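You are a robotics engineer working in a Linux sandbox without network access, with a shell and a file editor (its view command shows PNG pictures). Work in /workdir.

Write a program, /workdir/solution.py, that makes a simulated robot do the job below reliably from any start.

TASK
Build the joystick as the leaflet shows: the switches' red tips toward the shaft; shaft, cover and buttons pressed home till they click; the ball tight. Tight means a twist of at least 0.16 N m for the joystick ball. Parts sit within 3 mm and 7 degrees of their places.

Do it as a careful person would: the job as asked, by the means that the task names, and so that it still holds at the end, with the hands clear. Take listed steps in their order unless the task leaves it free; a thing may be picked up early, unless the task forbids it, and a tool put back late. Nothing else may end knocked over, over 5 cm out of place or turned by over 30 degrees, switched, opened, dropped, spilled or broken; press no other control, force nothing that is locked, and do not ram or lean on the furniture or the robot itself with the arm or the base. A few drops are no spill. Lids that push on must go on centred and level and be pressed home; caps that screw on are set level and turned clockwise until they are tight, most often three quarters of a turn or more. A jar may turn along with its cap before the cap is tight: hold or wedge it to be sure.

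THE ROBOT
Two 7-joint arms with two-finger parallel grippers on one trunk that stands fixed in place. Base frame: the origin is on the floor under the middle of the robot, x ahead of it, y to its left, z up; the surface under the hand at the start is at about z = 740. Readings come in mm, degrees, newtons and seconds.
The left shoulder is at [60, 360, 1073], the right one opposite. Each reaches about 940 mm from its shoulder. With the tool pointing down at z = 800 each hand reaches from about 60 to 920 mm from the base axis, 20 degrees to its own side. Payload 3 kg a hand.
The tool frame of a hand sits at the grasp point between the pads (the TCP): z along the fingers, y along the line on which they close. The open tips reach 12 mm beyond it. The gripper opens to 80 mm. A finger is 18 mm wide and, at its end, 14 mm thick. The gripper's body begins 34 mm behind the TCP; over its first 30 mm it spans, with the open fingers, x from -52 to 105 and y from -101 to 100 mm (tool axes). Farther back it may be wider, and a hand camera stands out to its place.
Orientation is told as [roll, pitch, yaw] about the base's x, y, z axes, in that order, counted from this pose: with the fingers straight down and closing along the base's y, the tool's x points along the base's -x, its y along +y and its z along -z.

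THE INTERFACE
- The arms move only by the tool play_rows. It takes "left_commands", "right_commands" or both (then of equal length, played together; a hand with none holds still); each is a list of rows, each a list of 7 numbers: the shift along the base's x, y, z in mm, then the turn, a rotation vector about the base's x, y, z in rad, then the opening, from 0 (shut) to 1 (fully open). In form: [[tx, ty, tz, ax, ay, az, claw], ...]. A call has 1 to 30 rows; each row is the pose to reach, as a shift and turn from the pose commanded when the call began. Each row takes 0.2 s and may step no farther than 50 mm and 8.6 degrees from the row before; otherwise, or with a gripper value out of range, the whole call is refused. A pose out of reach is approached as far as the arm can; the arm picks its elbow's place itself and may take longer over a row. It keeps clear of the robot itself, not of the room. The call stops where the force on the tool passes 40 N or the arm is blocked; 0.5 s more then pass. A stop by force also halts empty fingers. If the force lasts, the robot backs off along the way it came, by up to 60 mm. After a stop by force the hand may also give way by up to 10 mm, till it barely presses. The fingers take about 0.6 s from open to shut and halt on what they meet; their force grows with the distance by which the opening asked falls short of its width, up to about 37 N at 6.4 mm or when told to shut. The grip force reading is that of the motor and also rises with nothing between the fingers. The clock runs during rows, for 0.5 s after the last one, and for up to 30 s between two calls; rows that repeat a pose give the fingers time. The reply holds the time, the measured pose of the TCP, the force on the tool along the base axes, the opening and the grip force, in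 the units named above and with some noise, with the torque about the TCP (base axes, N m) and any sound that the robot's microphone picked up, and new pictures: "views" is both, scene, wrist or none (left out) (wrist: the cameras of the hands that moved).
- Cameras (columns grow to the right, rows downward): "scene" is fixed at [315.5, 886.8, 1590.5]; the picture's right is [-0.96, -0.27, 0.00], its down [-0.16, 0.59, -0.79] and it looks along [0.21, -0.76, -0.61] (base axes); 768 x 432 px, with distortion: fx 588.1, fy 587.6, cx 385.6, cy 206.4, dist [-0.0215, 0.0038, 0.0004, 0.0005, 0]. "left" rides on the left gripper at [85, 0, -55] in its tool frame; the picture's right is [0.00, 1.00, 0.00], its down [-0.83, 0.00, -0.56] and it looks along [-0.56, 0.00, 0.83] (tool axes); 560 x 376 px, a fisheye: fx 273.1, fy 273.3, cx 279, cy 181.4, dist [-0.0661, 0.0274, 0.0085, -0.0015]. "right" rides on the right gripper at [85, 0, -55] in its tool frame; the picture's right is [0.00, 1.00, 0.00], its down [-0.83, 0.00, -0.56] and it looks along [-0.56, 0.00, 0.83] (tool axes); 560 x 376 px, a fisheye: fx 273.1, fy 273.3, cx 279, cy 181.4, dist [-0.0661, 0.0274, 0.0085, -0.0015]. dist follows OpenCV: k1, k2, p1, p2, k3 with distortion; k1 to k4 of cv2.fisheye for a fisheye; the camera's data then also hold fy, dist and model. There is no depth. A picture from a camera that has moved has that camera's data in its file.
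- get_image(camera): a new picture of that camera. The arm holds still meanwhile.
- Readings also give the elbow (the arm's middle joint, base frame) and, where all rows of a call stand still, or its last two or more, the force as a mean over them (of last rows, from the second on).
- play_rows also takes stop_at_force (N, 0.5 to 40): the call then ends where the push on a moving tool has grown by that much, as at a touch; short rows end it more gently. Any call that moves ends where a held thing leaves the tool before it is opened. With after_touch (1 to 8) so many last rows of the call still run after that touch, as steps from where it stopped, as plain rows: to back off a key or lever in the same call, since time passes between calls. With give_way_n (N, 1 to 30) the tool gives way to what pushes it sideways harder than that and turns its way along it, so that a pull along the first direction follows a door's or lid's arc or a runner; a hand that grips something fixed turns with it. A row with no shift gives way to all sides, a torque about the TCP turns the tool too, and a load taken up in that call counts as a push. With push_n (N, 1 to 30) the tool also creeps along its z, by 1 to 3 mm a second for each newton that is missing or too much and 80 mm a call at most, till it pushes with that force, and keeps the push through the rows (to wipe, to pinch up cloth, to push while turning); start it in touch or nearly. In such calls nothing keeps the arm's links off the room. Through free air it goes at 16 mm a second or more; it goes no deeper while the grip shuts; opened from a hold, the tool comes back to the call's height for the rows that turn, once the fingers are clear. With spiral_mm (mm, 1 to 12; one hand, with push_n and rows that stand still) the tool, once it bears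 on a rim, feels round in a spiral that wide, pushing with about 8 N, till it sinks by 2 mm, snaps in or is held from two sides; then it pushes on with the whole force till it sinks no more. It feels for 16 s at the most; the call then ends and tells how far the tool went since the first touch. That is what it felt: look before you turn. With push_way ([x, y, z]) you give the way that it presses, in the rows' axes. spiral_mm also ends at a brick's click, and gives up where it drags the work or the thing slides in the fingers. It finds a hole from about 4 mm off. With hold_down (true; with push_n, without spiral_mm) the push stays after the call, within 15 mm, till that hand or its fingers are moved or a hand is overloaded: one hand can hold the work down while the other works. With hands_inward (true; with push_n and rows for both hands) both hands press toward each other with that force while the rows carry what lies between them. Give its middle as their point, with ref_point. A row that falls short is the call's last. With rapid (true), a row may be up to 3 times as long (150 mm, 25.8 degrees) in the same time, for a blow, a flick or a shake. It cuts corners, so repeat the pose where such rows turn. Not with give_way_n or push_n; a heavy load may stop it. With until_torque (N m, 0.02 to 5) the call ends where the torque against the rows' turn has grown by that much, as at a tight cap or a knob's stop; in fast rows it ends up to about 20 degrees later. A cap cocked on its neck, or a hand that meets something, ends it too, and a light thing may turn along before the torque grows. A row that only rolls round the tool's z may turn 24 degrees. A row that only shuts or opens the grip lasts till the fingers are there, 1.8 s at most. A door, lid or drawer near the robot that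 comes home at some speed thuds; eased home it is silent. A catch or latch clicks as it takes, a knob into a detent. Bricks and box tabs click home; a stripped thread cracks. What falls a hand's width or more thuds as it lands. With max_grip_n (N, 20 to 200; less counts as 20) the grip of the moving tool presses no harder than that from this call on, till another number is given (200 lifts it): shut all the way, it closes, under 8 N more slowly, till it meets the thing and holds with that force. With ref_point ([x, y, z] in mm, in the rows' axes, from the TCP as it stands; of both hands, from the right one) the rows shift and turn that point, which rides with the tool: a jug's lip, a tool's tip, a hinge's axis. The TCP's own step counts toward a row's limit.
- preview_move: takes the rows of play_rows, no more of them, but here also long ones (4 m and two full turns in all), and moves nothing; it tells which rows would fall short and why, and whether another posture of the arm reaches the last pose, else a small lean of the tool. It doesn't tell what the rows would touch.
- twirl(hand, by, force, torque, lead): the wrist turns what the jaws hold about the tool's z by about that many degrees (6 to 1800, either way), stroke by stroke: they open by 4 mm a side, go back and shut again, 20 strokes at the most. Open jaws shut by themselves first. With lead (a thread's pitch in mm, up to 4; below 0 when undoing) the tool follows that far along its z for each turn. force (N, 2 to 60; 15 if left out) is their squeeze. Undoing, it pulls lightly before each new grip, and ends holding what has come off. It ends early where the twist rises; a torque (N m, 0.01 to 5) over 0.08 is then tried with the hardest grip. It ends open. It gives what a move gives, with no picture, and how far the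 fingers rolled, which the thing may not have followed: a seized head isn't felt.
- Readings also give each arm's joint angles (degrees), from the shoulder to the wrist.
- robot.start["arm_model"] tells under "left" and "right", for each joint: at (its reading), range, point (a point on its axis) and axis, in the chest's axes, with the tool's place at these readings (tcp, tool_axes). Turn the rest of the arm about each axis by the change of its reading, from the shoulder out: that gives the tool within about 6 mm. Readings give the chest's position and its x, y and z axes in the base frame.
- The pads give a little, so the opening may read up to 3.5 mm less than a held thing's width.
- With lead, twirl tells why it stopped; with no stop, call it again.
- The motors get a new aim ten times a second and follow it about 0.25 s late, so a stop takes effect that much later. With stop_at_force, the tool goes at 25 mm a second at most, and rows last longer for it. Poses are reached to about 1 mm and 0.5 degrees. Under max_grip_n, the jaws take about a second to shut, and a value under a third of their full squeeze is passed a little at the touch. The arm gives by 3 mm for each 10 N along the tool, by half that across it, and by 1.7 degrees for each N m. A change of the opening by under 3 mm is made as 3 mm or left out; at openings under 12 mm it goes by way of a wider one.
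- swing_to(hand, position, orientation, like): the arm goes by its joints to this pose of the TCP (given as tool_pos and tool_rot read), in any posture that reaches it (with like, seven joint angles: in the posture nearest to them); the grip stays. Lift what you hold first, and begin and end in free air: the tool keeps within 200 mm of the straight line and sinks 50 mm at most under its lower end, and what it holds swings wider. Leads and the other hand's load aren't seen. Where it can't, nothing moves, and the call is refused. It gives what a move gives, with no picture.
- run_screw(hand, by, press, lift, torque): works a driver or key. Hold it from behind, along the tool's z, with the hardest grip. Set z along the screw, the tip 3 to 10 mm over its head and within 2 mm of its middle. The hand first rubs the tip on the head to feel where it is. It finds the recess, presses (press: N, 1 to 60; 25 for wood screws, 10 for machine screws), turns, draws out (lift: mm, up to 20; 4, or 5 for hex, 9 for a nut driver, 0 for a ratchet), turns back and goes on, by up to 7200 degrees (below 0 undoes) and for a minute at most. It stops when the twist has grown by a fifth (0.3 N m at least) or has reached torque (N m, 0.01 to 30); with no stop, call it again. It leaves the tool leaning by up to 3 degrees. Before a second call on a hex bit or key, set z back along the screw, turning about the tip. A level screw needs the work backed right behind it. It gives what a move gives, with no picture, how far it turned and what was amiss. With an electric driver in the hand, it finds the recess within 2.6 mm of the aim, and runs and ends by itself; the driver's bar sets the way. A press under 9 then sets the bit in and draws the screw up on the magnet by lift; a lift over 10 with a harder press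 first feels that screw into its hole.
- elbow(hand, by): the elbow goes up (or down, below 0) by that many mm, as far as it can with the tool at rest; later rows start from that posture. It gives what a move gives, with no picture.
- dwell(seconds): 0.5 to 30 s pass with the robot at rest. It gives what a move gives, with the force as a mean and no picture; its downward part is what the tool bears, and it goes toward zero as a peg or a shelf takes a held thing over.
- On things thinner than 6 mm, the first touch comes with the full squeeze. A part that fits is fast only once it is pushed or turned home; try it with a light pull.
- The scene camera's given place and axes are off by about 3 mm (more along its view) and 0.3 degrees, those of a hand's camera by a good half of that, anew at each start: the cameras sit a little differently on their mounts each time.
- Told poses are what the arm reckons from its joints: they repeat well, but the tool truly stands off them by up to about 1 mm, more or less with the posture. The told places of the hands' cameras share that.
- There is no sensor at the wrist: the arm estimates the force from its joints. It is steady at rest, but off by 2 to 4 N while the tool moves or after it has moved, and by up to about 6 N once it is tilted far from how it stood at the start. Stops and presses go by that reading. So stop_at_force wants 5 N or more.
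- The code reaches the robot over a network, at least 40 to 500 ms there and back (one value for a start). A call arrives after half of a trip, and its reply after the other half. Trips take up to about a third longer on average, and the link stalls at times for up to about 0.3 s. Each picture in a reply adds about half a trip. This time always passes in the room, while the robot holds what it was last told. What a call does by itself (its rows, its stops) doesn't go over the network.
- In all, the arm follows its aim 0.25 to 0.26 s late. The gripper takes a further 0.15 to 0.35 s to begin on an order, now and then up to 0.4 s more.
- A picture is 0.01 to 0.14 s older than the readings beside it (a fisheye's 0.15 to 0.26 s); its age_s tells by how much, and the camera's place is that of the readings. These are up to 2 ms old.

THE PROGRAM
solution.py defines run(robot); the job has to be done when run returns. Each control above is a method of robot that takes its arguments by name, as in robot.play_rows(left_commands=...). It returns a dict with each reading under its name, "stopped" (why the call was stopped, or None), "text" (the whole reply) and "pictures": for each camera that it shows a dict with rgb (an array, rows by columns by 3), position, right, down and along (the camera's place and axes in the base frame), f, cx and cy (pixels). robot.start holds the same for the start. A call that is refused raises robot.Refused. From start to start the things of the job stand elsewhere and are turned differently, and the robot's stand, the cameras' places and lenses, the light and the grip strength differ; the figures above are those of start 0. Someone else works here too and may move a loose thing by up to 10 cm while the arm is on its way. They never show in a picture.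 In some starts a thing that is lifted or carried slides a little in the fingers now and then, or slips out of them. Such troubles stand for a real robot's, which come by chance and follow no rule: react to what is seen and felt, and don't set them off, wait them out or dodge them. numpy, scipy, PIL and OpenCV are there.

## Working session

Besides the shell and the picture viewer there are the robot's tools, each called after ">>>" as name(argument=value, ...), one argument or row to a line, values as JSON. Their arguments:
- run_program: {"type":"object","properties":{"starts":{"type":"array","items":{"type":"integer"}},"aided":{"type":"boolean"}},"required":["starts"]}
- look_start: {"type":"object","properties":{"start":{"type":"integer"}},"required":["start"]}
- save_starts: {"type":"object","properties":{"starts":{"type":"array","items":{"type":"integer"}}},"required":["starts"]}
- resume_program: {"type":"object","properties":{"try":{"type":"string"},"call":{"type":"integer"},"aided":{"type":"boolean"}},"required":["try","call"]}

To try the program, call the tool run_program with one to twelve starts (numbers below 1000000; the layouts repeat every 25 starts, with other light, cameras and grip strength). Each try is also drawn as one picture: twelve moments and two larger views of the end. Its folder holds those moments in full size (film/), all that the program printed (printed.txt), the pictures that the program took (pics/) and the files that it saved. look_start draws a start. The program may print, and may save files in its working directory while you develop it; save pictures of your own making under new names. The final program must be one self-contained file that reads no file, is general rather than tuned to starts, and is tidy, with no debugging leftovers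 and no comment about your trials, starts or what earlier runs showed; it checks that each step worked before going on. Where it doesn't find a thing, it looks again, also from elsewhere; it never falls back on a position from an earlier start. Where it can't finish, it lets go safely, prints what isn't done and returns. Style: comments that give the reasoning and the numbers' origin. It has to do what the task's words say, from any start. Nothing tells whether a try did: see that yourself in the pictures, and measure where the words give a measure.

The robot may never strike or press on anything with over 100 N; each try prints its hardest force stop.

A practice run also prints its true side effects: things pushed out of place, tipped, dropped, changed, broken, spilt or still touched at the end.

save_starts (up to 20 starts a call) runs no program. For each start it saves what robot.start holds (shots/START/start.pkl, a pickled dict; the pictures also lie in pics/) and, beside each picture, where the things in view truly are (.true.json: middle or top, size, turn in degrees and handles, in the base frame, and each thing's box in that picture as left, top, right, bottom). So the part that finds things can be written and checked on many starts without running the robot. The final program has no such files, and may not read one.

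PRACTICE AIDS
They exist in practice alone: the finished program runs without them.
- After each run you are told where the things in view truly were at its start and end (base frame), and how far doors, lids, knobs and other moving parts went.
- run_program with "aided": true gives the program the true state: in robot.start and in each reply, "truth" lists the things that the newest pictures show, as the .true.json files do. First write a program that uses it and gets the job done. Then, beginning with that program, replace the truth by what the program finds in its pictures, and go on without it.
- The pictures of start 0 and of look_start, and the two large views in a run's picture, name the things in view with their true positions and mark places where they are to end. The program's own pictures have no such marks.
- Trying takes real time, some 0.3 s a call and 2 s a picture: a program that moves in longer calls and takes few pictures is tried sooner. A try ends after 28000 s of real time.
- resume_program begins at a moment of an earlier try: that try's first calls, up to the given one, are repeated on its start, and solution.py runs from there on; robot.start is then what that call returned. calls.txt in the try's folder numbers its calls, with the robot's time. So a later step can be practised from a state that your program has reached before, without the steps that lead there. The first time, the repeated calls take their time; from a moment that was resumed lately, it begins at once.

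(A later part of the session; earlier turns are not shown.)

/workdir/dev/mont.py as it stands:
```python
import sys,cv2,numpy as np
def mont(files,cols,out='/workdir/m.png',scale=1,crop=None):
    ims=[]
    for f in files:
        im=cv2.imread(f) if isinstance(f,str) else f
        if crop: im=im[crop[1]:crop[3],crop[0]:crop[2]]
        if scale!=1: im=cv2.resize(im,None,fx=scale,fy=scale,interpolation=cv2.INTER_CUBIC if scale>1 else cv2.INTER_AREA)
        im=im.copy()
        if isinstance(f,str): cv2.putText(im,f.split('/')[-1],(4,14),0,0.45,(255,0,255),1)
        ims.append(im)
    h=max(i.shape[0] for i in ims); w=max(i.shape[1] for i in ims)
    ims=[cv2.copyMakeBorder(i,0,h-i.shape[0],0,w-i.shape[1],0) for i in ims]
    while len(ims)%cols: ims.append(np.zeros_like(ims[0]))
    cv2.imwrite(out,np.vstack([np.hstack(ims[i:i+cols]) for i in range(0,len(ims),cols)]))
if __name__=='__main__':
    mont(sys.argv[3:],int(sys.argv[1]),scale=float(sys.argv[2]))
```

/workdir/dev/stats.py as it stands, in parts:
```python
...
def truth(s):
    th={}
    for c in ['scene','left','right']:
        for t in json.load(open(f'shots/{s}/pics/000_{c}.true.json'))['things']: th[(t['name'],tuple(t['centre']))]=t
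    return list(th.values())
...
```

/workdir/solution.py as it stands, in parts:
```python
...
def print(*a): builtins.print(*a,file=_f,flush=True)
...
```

View /workdir/m2.png

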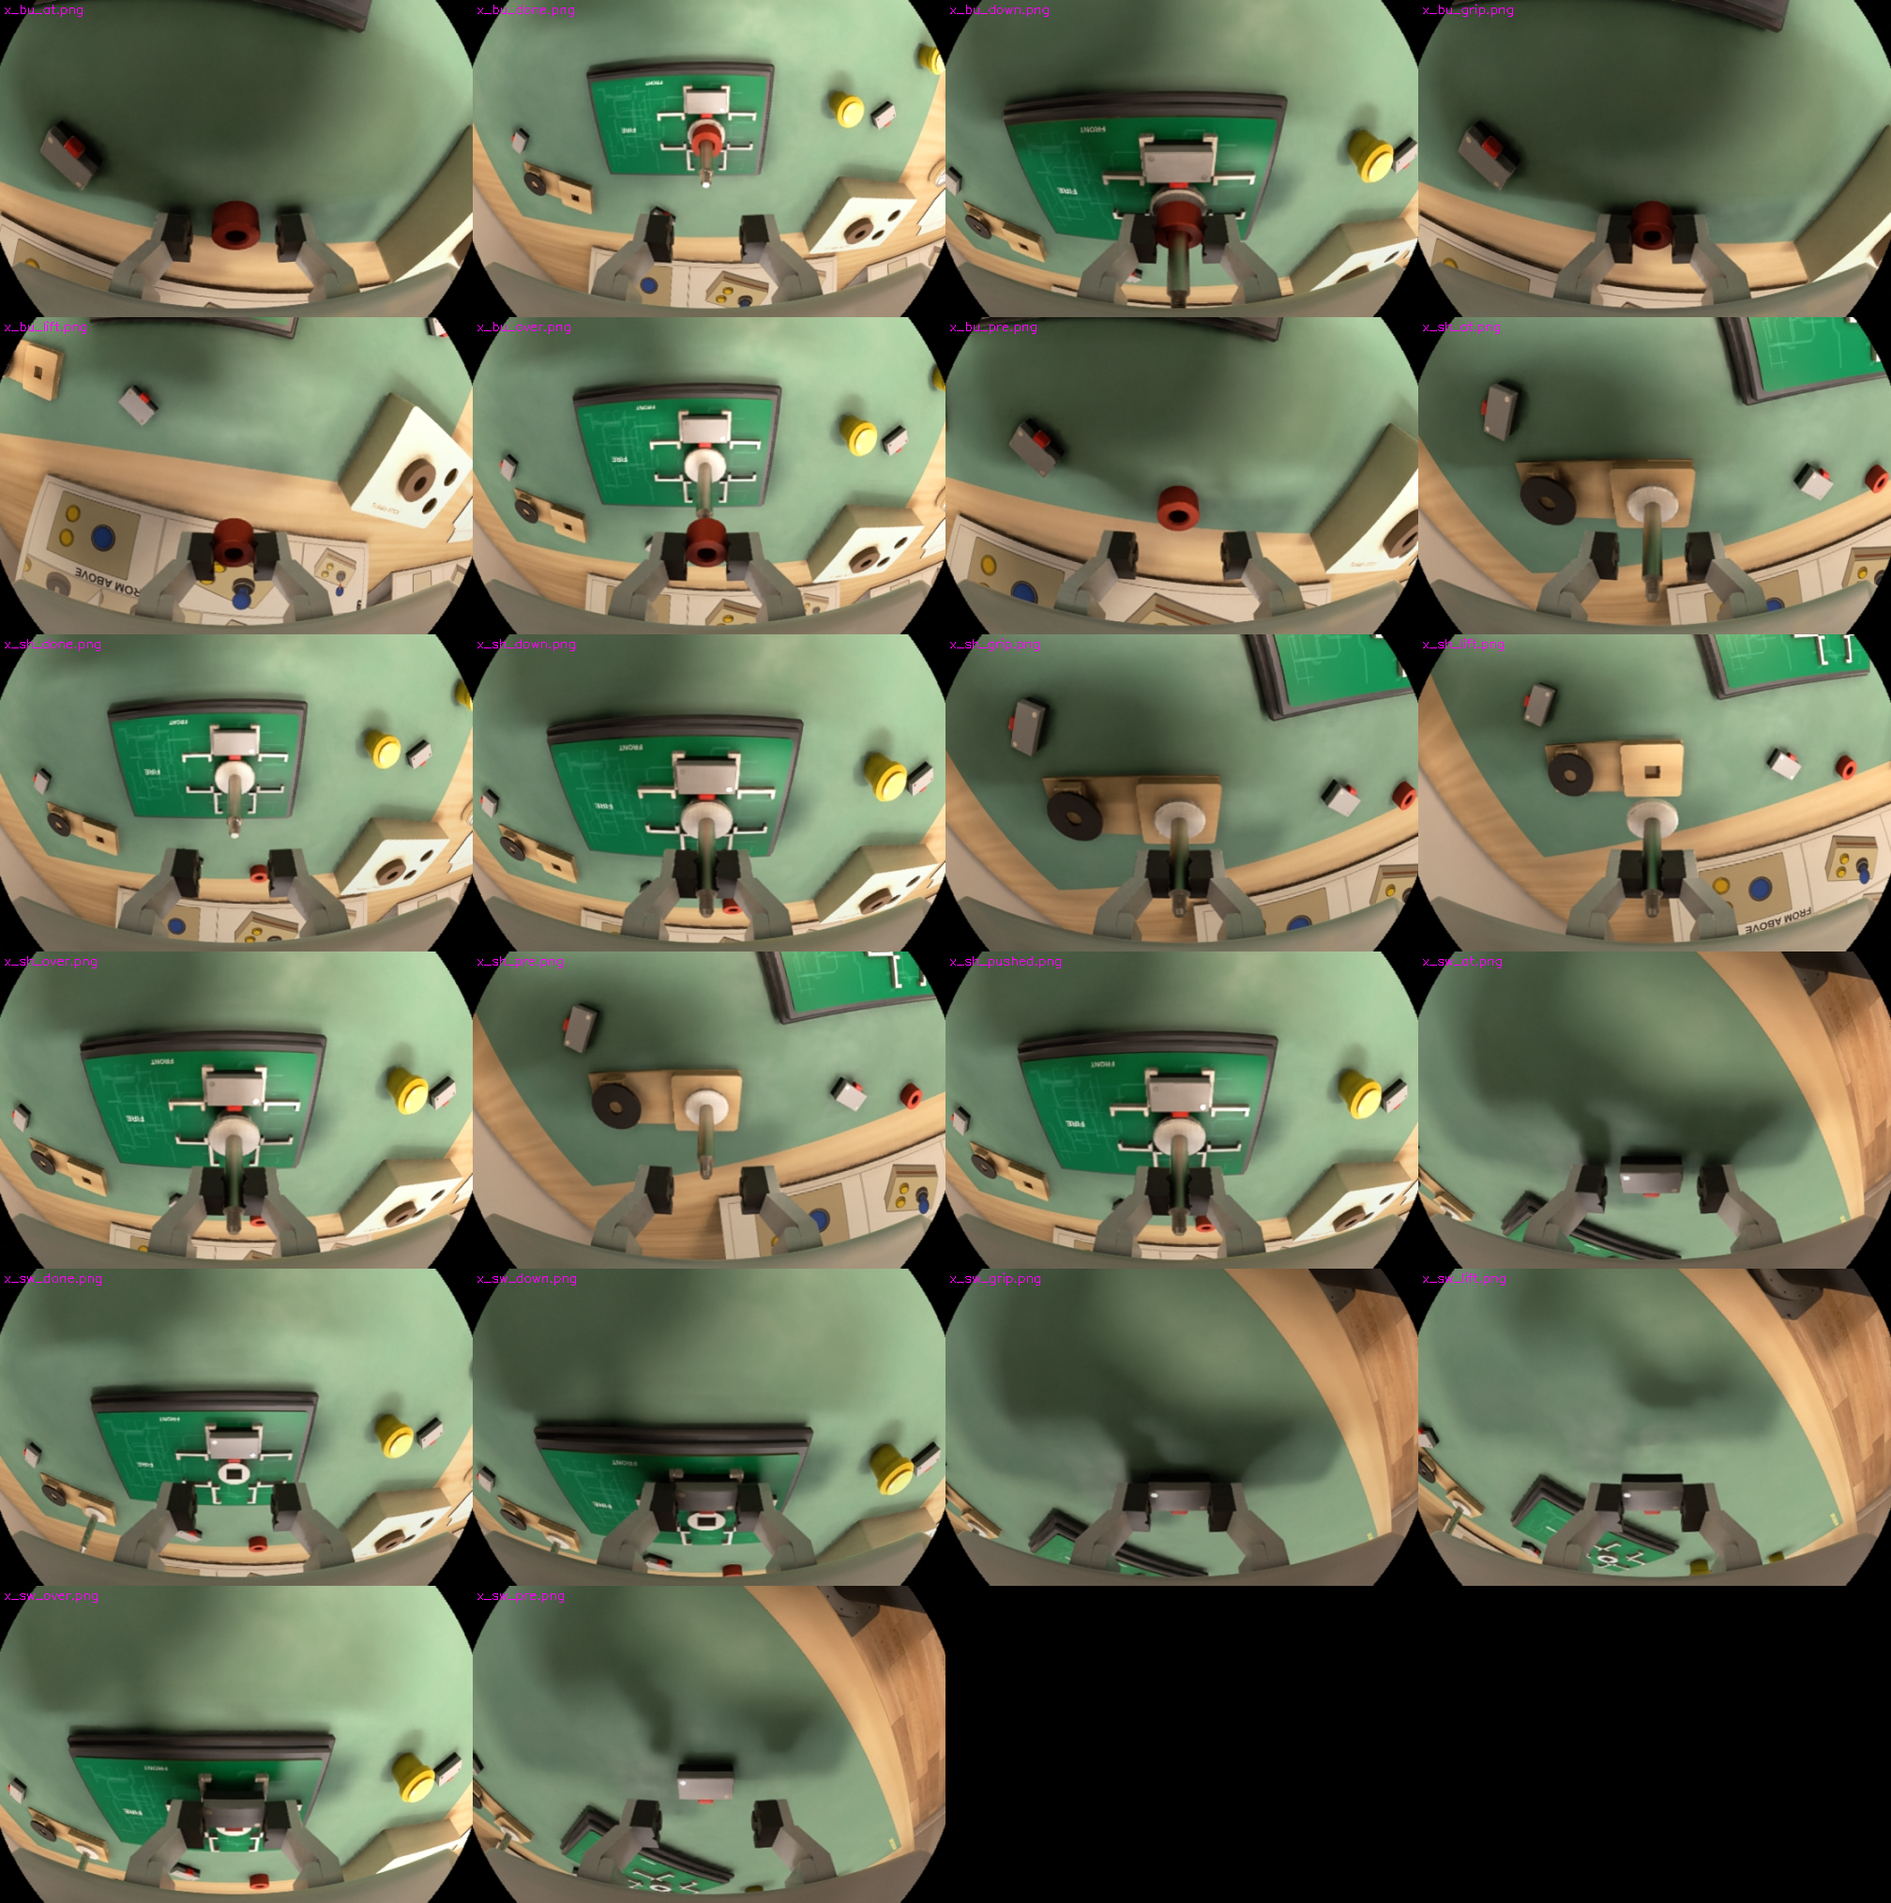

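View /workdir/m.png

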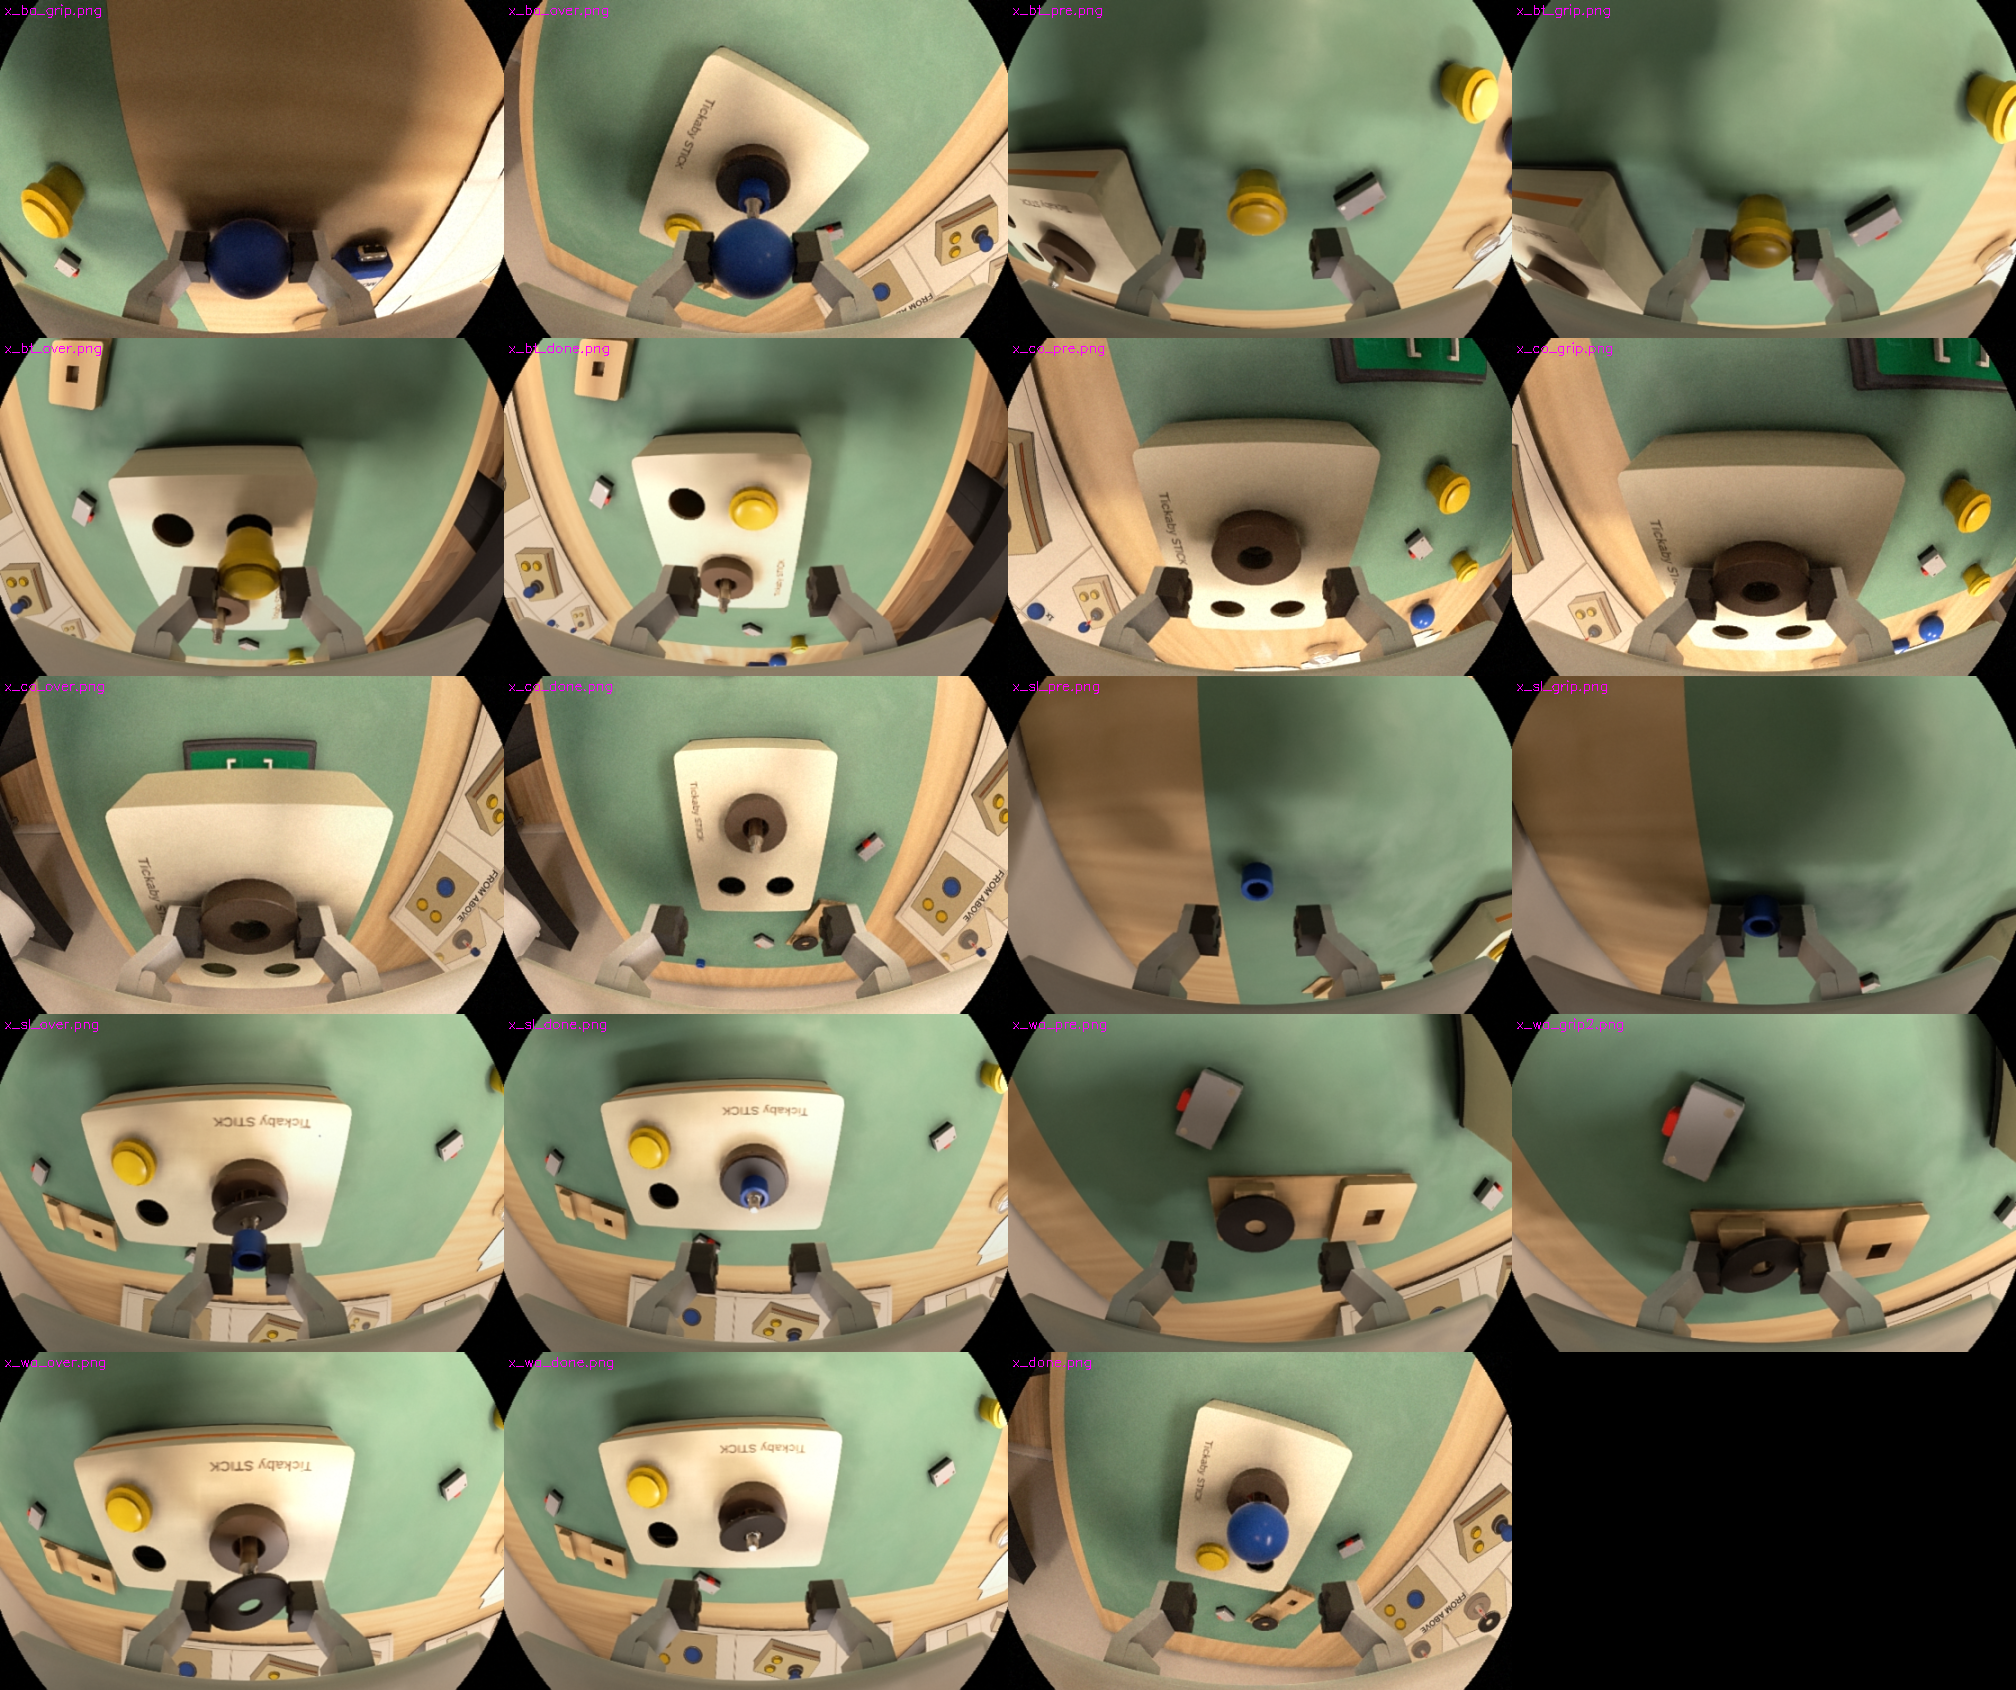

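```bash
cd /workdir; python3 - <<'E'
import sys; sys.path.insert(0,'dev')
from stats import *
seen=set()
for s in (0,20,9):
  for t in truth(s):
    if t['name'] not in seen: seen.add(t['name']); print({k:v for k,v in t.items() if k!='box'})
d=pickle.load(open('shots/0/start.pkl','rb'))
print(d['arm_model']['right'])
E
grep -rn "preview" runs/*/solution.py | head; grep -rn -i "short\|joints allow" runs/002_start1/printed.txt | head -8 | cut -c1-600; python3 dev/mont.py 4 2.2 runs/005_start0/x_{sw_133_-10,sw_43_34,button_20_-15,washer_72_0}.png >/dev/null; python3 - <<'E'
import sys; sys.path.insert(0,'/workdir/dev')
from mont import mont
R='/workdir/runs/005_start0/x_'
mont([R+n+'.png' for n in 'sw_133_-10 sw_-47_-10 sw_43_0 button_20_-15 washer_72_0 washer_-18_30 shaft_72_-20 ball_0_-15'.split()],4,scale=2.2,crop=(170,90,390,290))
E
```

```text
{'name': 'micro switch', 'centre': [641.0, -324.0, 745.0], 'size': [28.0, 19.0, 11.0], 'yaw': 133.0, 'tilt': 0, 'foot_top_z': [740.0, 751.0]}
{'name': 'centring bush', 'centre': [774.0, -78.0, 747.0], 'size': [20.0, 20.0, 14.0], 'yaw': -137.0, 'tilt': 0, 'foot_top_z': [740.0, 753.0]}
{'name': 'dust washer', 'centre': [702.0, -324.0, 752.0], 'size': [35.0, 35.0, 3.0], 'yaw': -108.0, 'tilt': 0, 'foot_top_z': [751.0, 754.0]}
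{'name': 'shaft sleeve', 'centre': [535.0, -407.0, 746.0], 'size': [15.0, 15.0, 12.0], 'yaw': 177.0, 'tilt': 0, 'foot_top_z': [740.0, 752.0]}
{'name': 'joystick shaft', 'centre': [721.0, -264.0, 777.0], 'size': [28.0, 28.0, 64.0], 'yaw': -108.0, 'tilt': 0, 'foot_top_z': [744.0, 809.0]}
{'name': 'joystick cover', 'centre': [757.0, 111.0, 763.0], 'size': [152.0, 106.0, 47.0], 'yaw': 81.0, 'tilt': 0, 'foot_top_z': [740.0, 787.0]}
{'name': 'fire button', 'centre': [605.0, 16.0, 754.0], 'size': [29.0, 29.0, 28.0], 'yaw': -77.0, 'tilt': 0, 'foot_top_z': [740.0, 768.0]}
{'name': 'joystick ball', 'centre': [562.0, 214.0, 756.0], 'size': [35.0, 35.0, 33.0], 'yaw': 61.0, 'tilt': 0, 'foot_top_z': [740.0, 773.0]}
{'name': 'blue adapter', 'centre': [600.0, 275.0, 748.0], 'size': [34.0, 54.0, 17.0], 'yaw': -98.0, 'tilt': 0, 'foot_top_z': [740.0, 757.0]}
{'name': 'parts block', 'centre': [712.0, -294.0, 745.0], 'size': [107.0, 44.0, 11.0], 'yaw': -108.0, 'tilt': 0, 'foot_top_z': [740.0, 751.0]}
{'name': 'screw tin', 'centre': [695.0, 275.0, 750.0], 'size': [44.0, 44.0, 21.0], 'yaw': -70.0, 'tilt': 0, 'foot_top_z': [740.0, 761.0]}
{'name': 'joystick base', 'centre': [630.0, -130.0, 750.0], 'size': [152.0, 106.0, 21.0], 'yaw': -90.0, 'tilt': 0, 'foot_top_z': [740.0, 761.0]}
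{'name': 'leaflet', 'centre': [927.0, -233.0, 873.0], 'size': [420.0, 193.0, 265.0], 'yaw': -107.0, 'tilt': 0, 'foot_top_z': [740.0, 1005.0]}
{'name': 'white kit box right front ear', 'centre': [660.0, 352.0, 741.0], 'handles': [[640.0, 356.0, 741.0]], 'moves': 'turns', 'axis': [0.0, 1.0, 0.0], 'pivot': [688.0, 351.0, 741.0], 'now': -0.0, 'shut_open': [90.0, 0.0]}
{'name': 'white kit box right side', 'centre': [758.0, 352.0, 741.0], 'moves': 'turns', 'axis': [-1.0, 0.0, 0.0], 'pivot': [758.0, 374.0, 741.0], 'now': 0.0, 'shut_open': [90.0, 0.0]}
{'name': 'white kit box inner wall', 'centre': [613.0, 460.0, 741.0], 'handles': [[600.0, 460.0, 741.0]], 'moves': 'turns', 'axis': [0.0, 1.0, 0.0], 'pivot': [634.0, 460.0, 741.0], 'now': 0.0, 'shut_open': [90.0, 0.0]}
{'at': [-8.11, -13.13, -0.47, 136.28, -0.12, 56.84, -8.54], 'range': [[-164.0, 164.0], [-99.0, 99.0], [-164.0, 164.0], [6.0, 174.0], [-164.0, 164.0], [-33.0, 179.0], [-209.0, 119.0]], 'point': [[60.0, -360.0, 0.0], [60.0, -360.0, 0.0], [-11.1, -349.9, 307.7], [68.4, -361.9, 326.5], [430.9, -416.3, 185.6], [430.9, -416.3, 185.6], [518.0, -429.3, 78.6]], 'axis': [[0.0, 0.0, 1.0], [0.1411, 0.99, 0.0], [-0.2249, 0.0321, 0.9738], [0.1491, 0.9888, 0.0019], [0.8281, -0.1238, -0.5468], [0.148, 0.989, 0.0002], [0.0003, 0.0001, -1.0]], 'slides': [False, False, False, False, False, False, False], 'tcp': [518.0, -429.3, -21.4], 'tool_axes': [[-1.0, -0.0005, -0.0003], [-0.0005, 1.0, 0.0001], [0.0003, 0.0001, -1.0]]}grep: runs/002_start1/printed.txt: No such file or directory
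```

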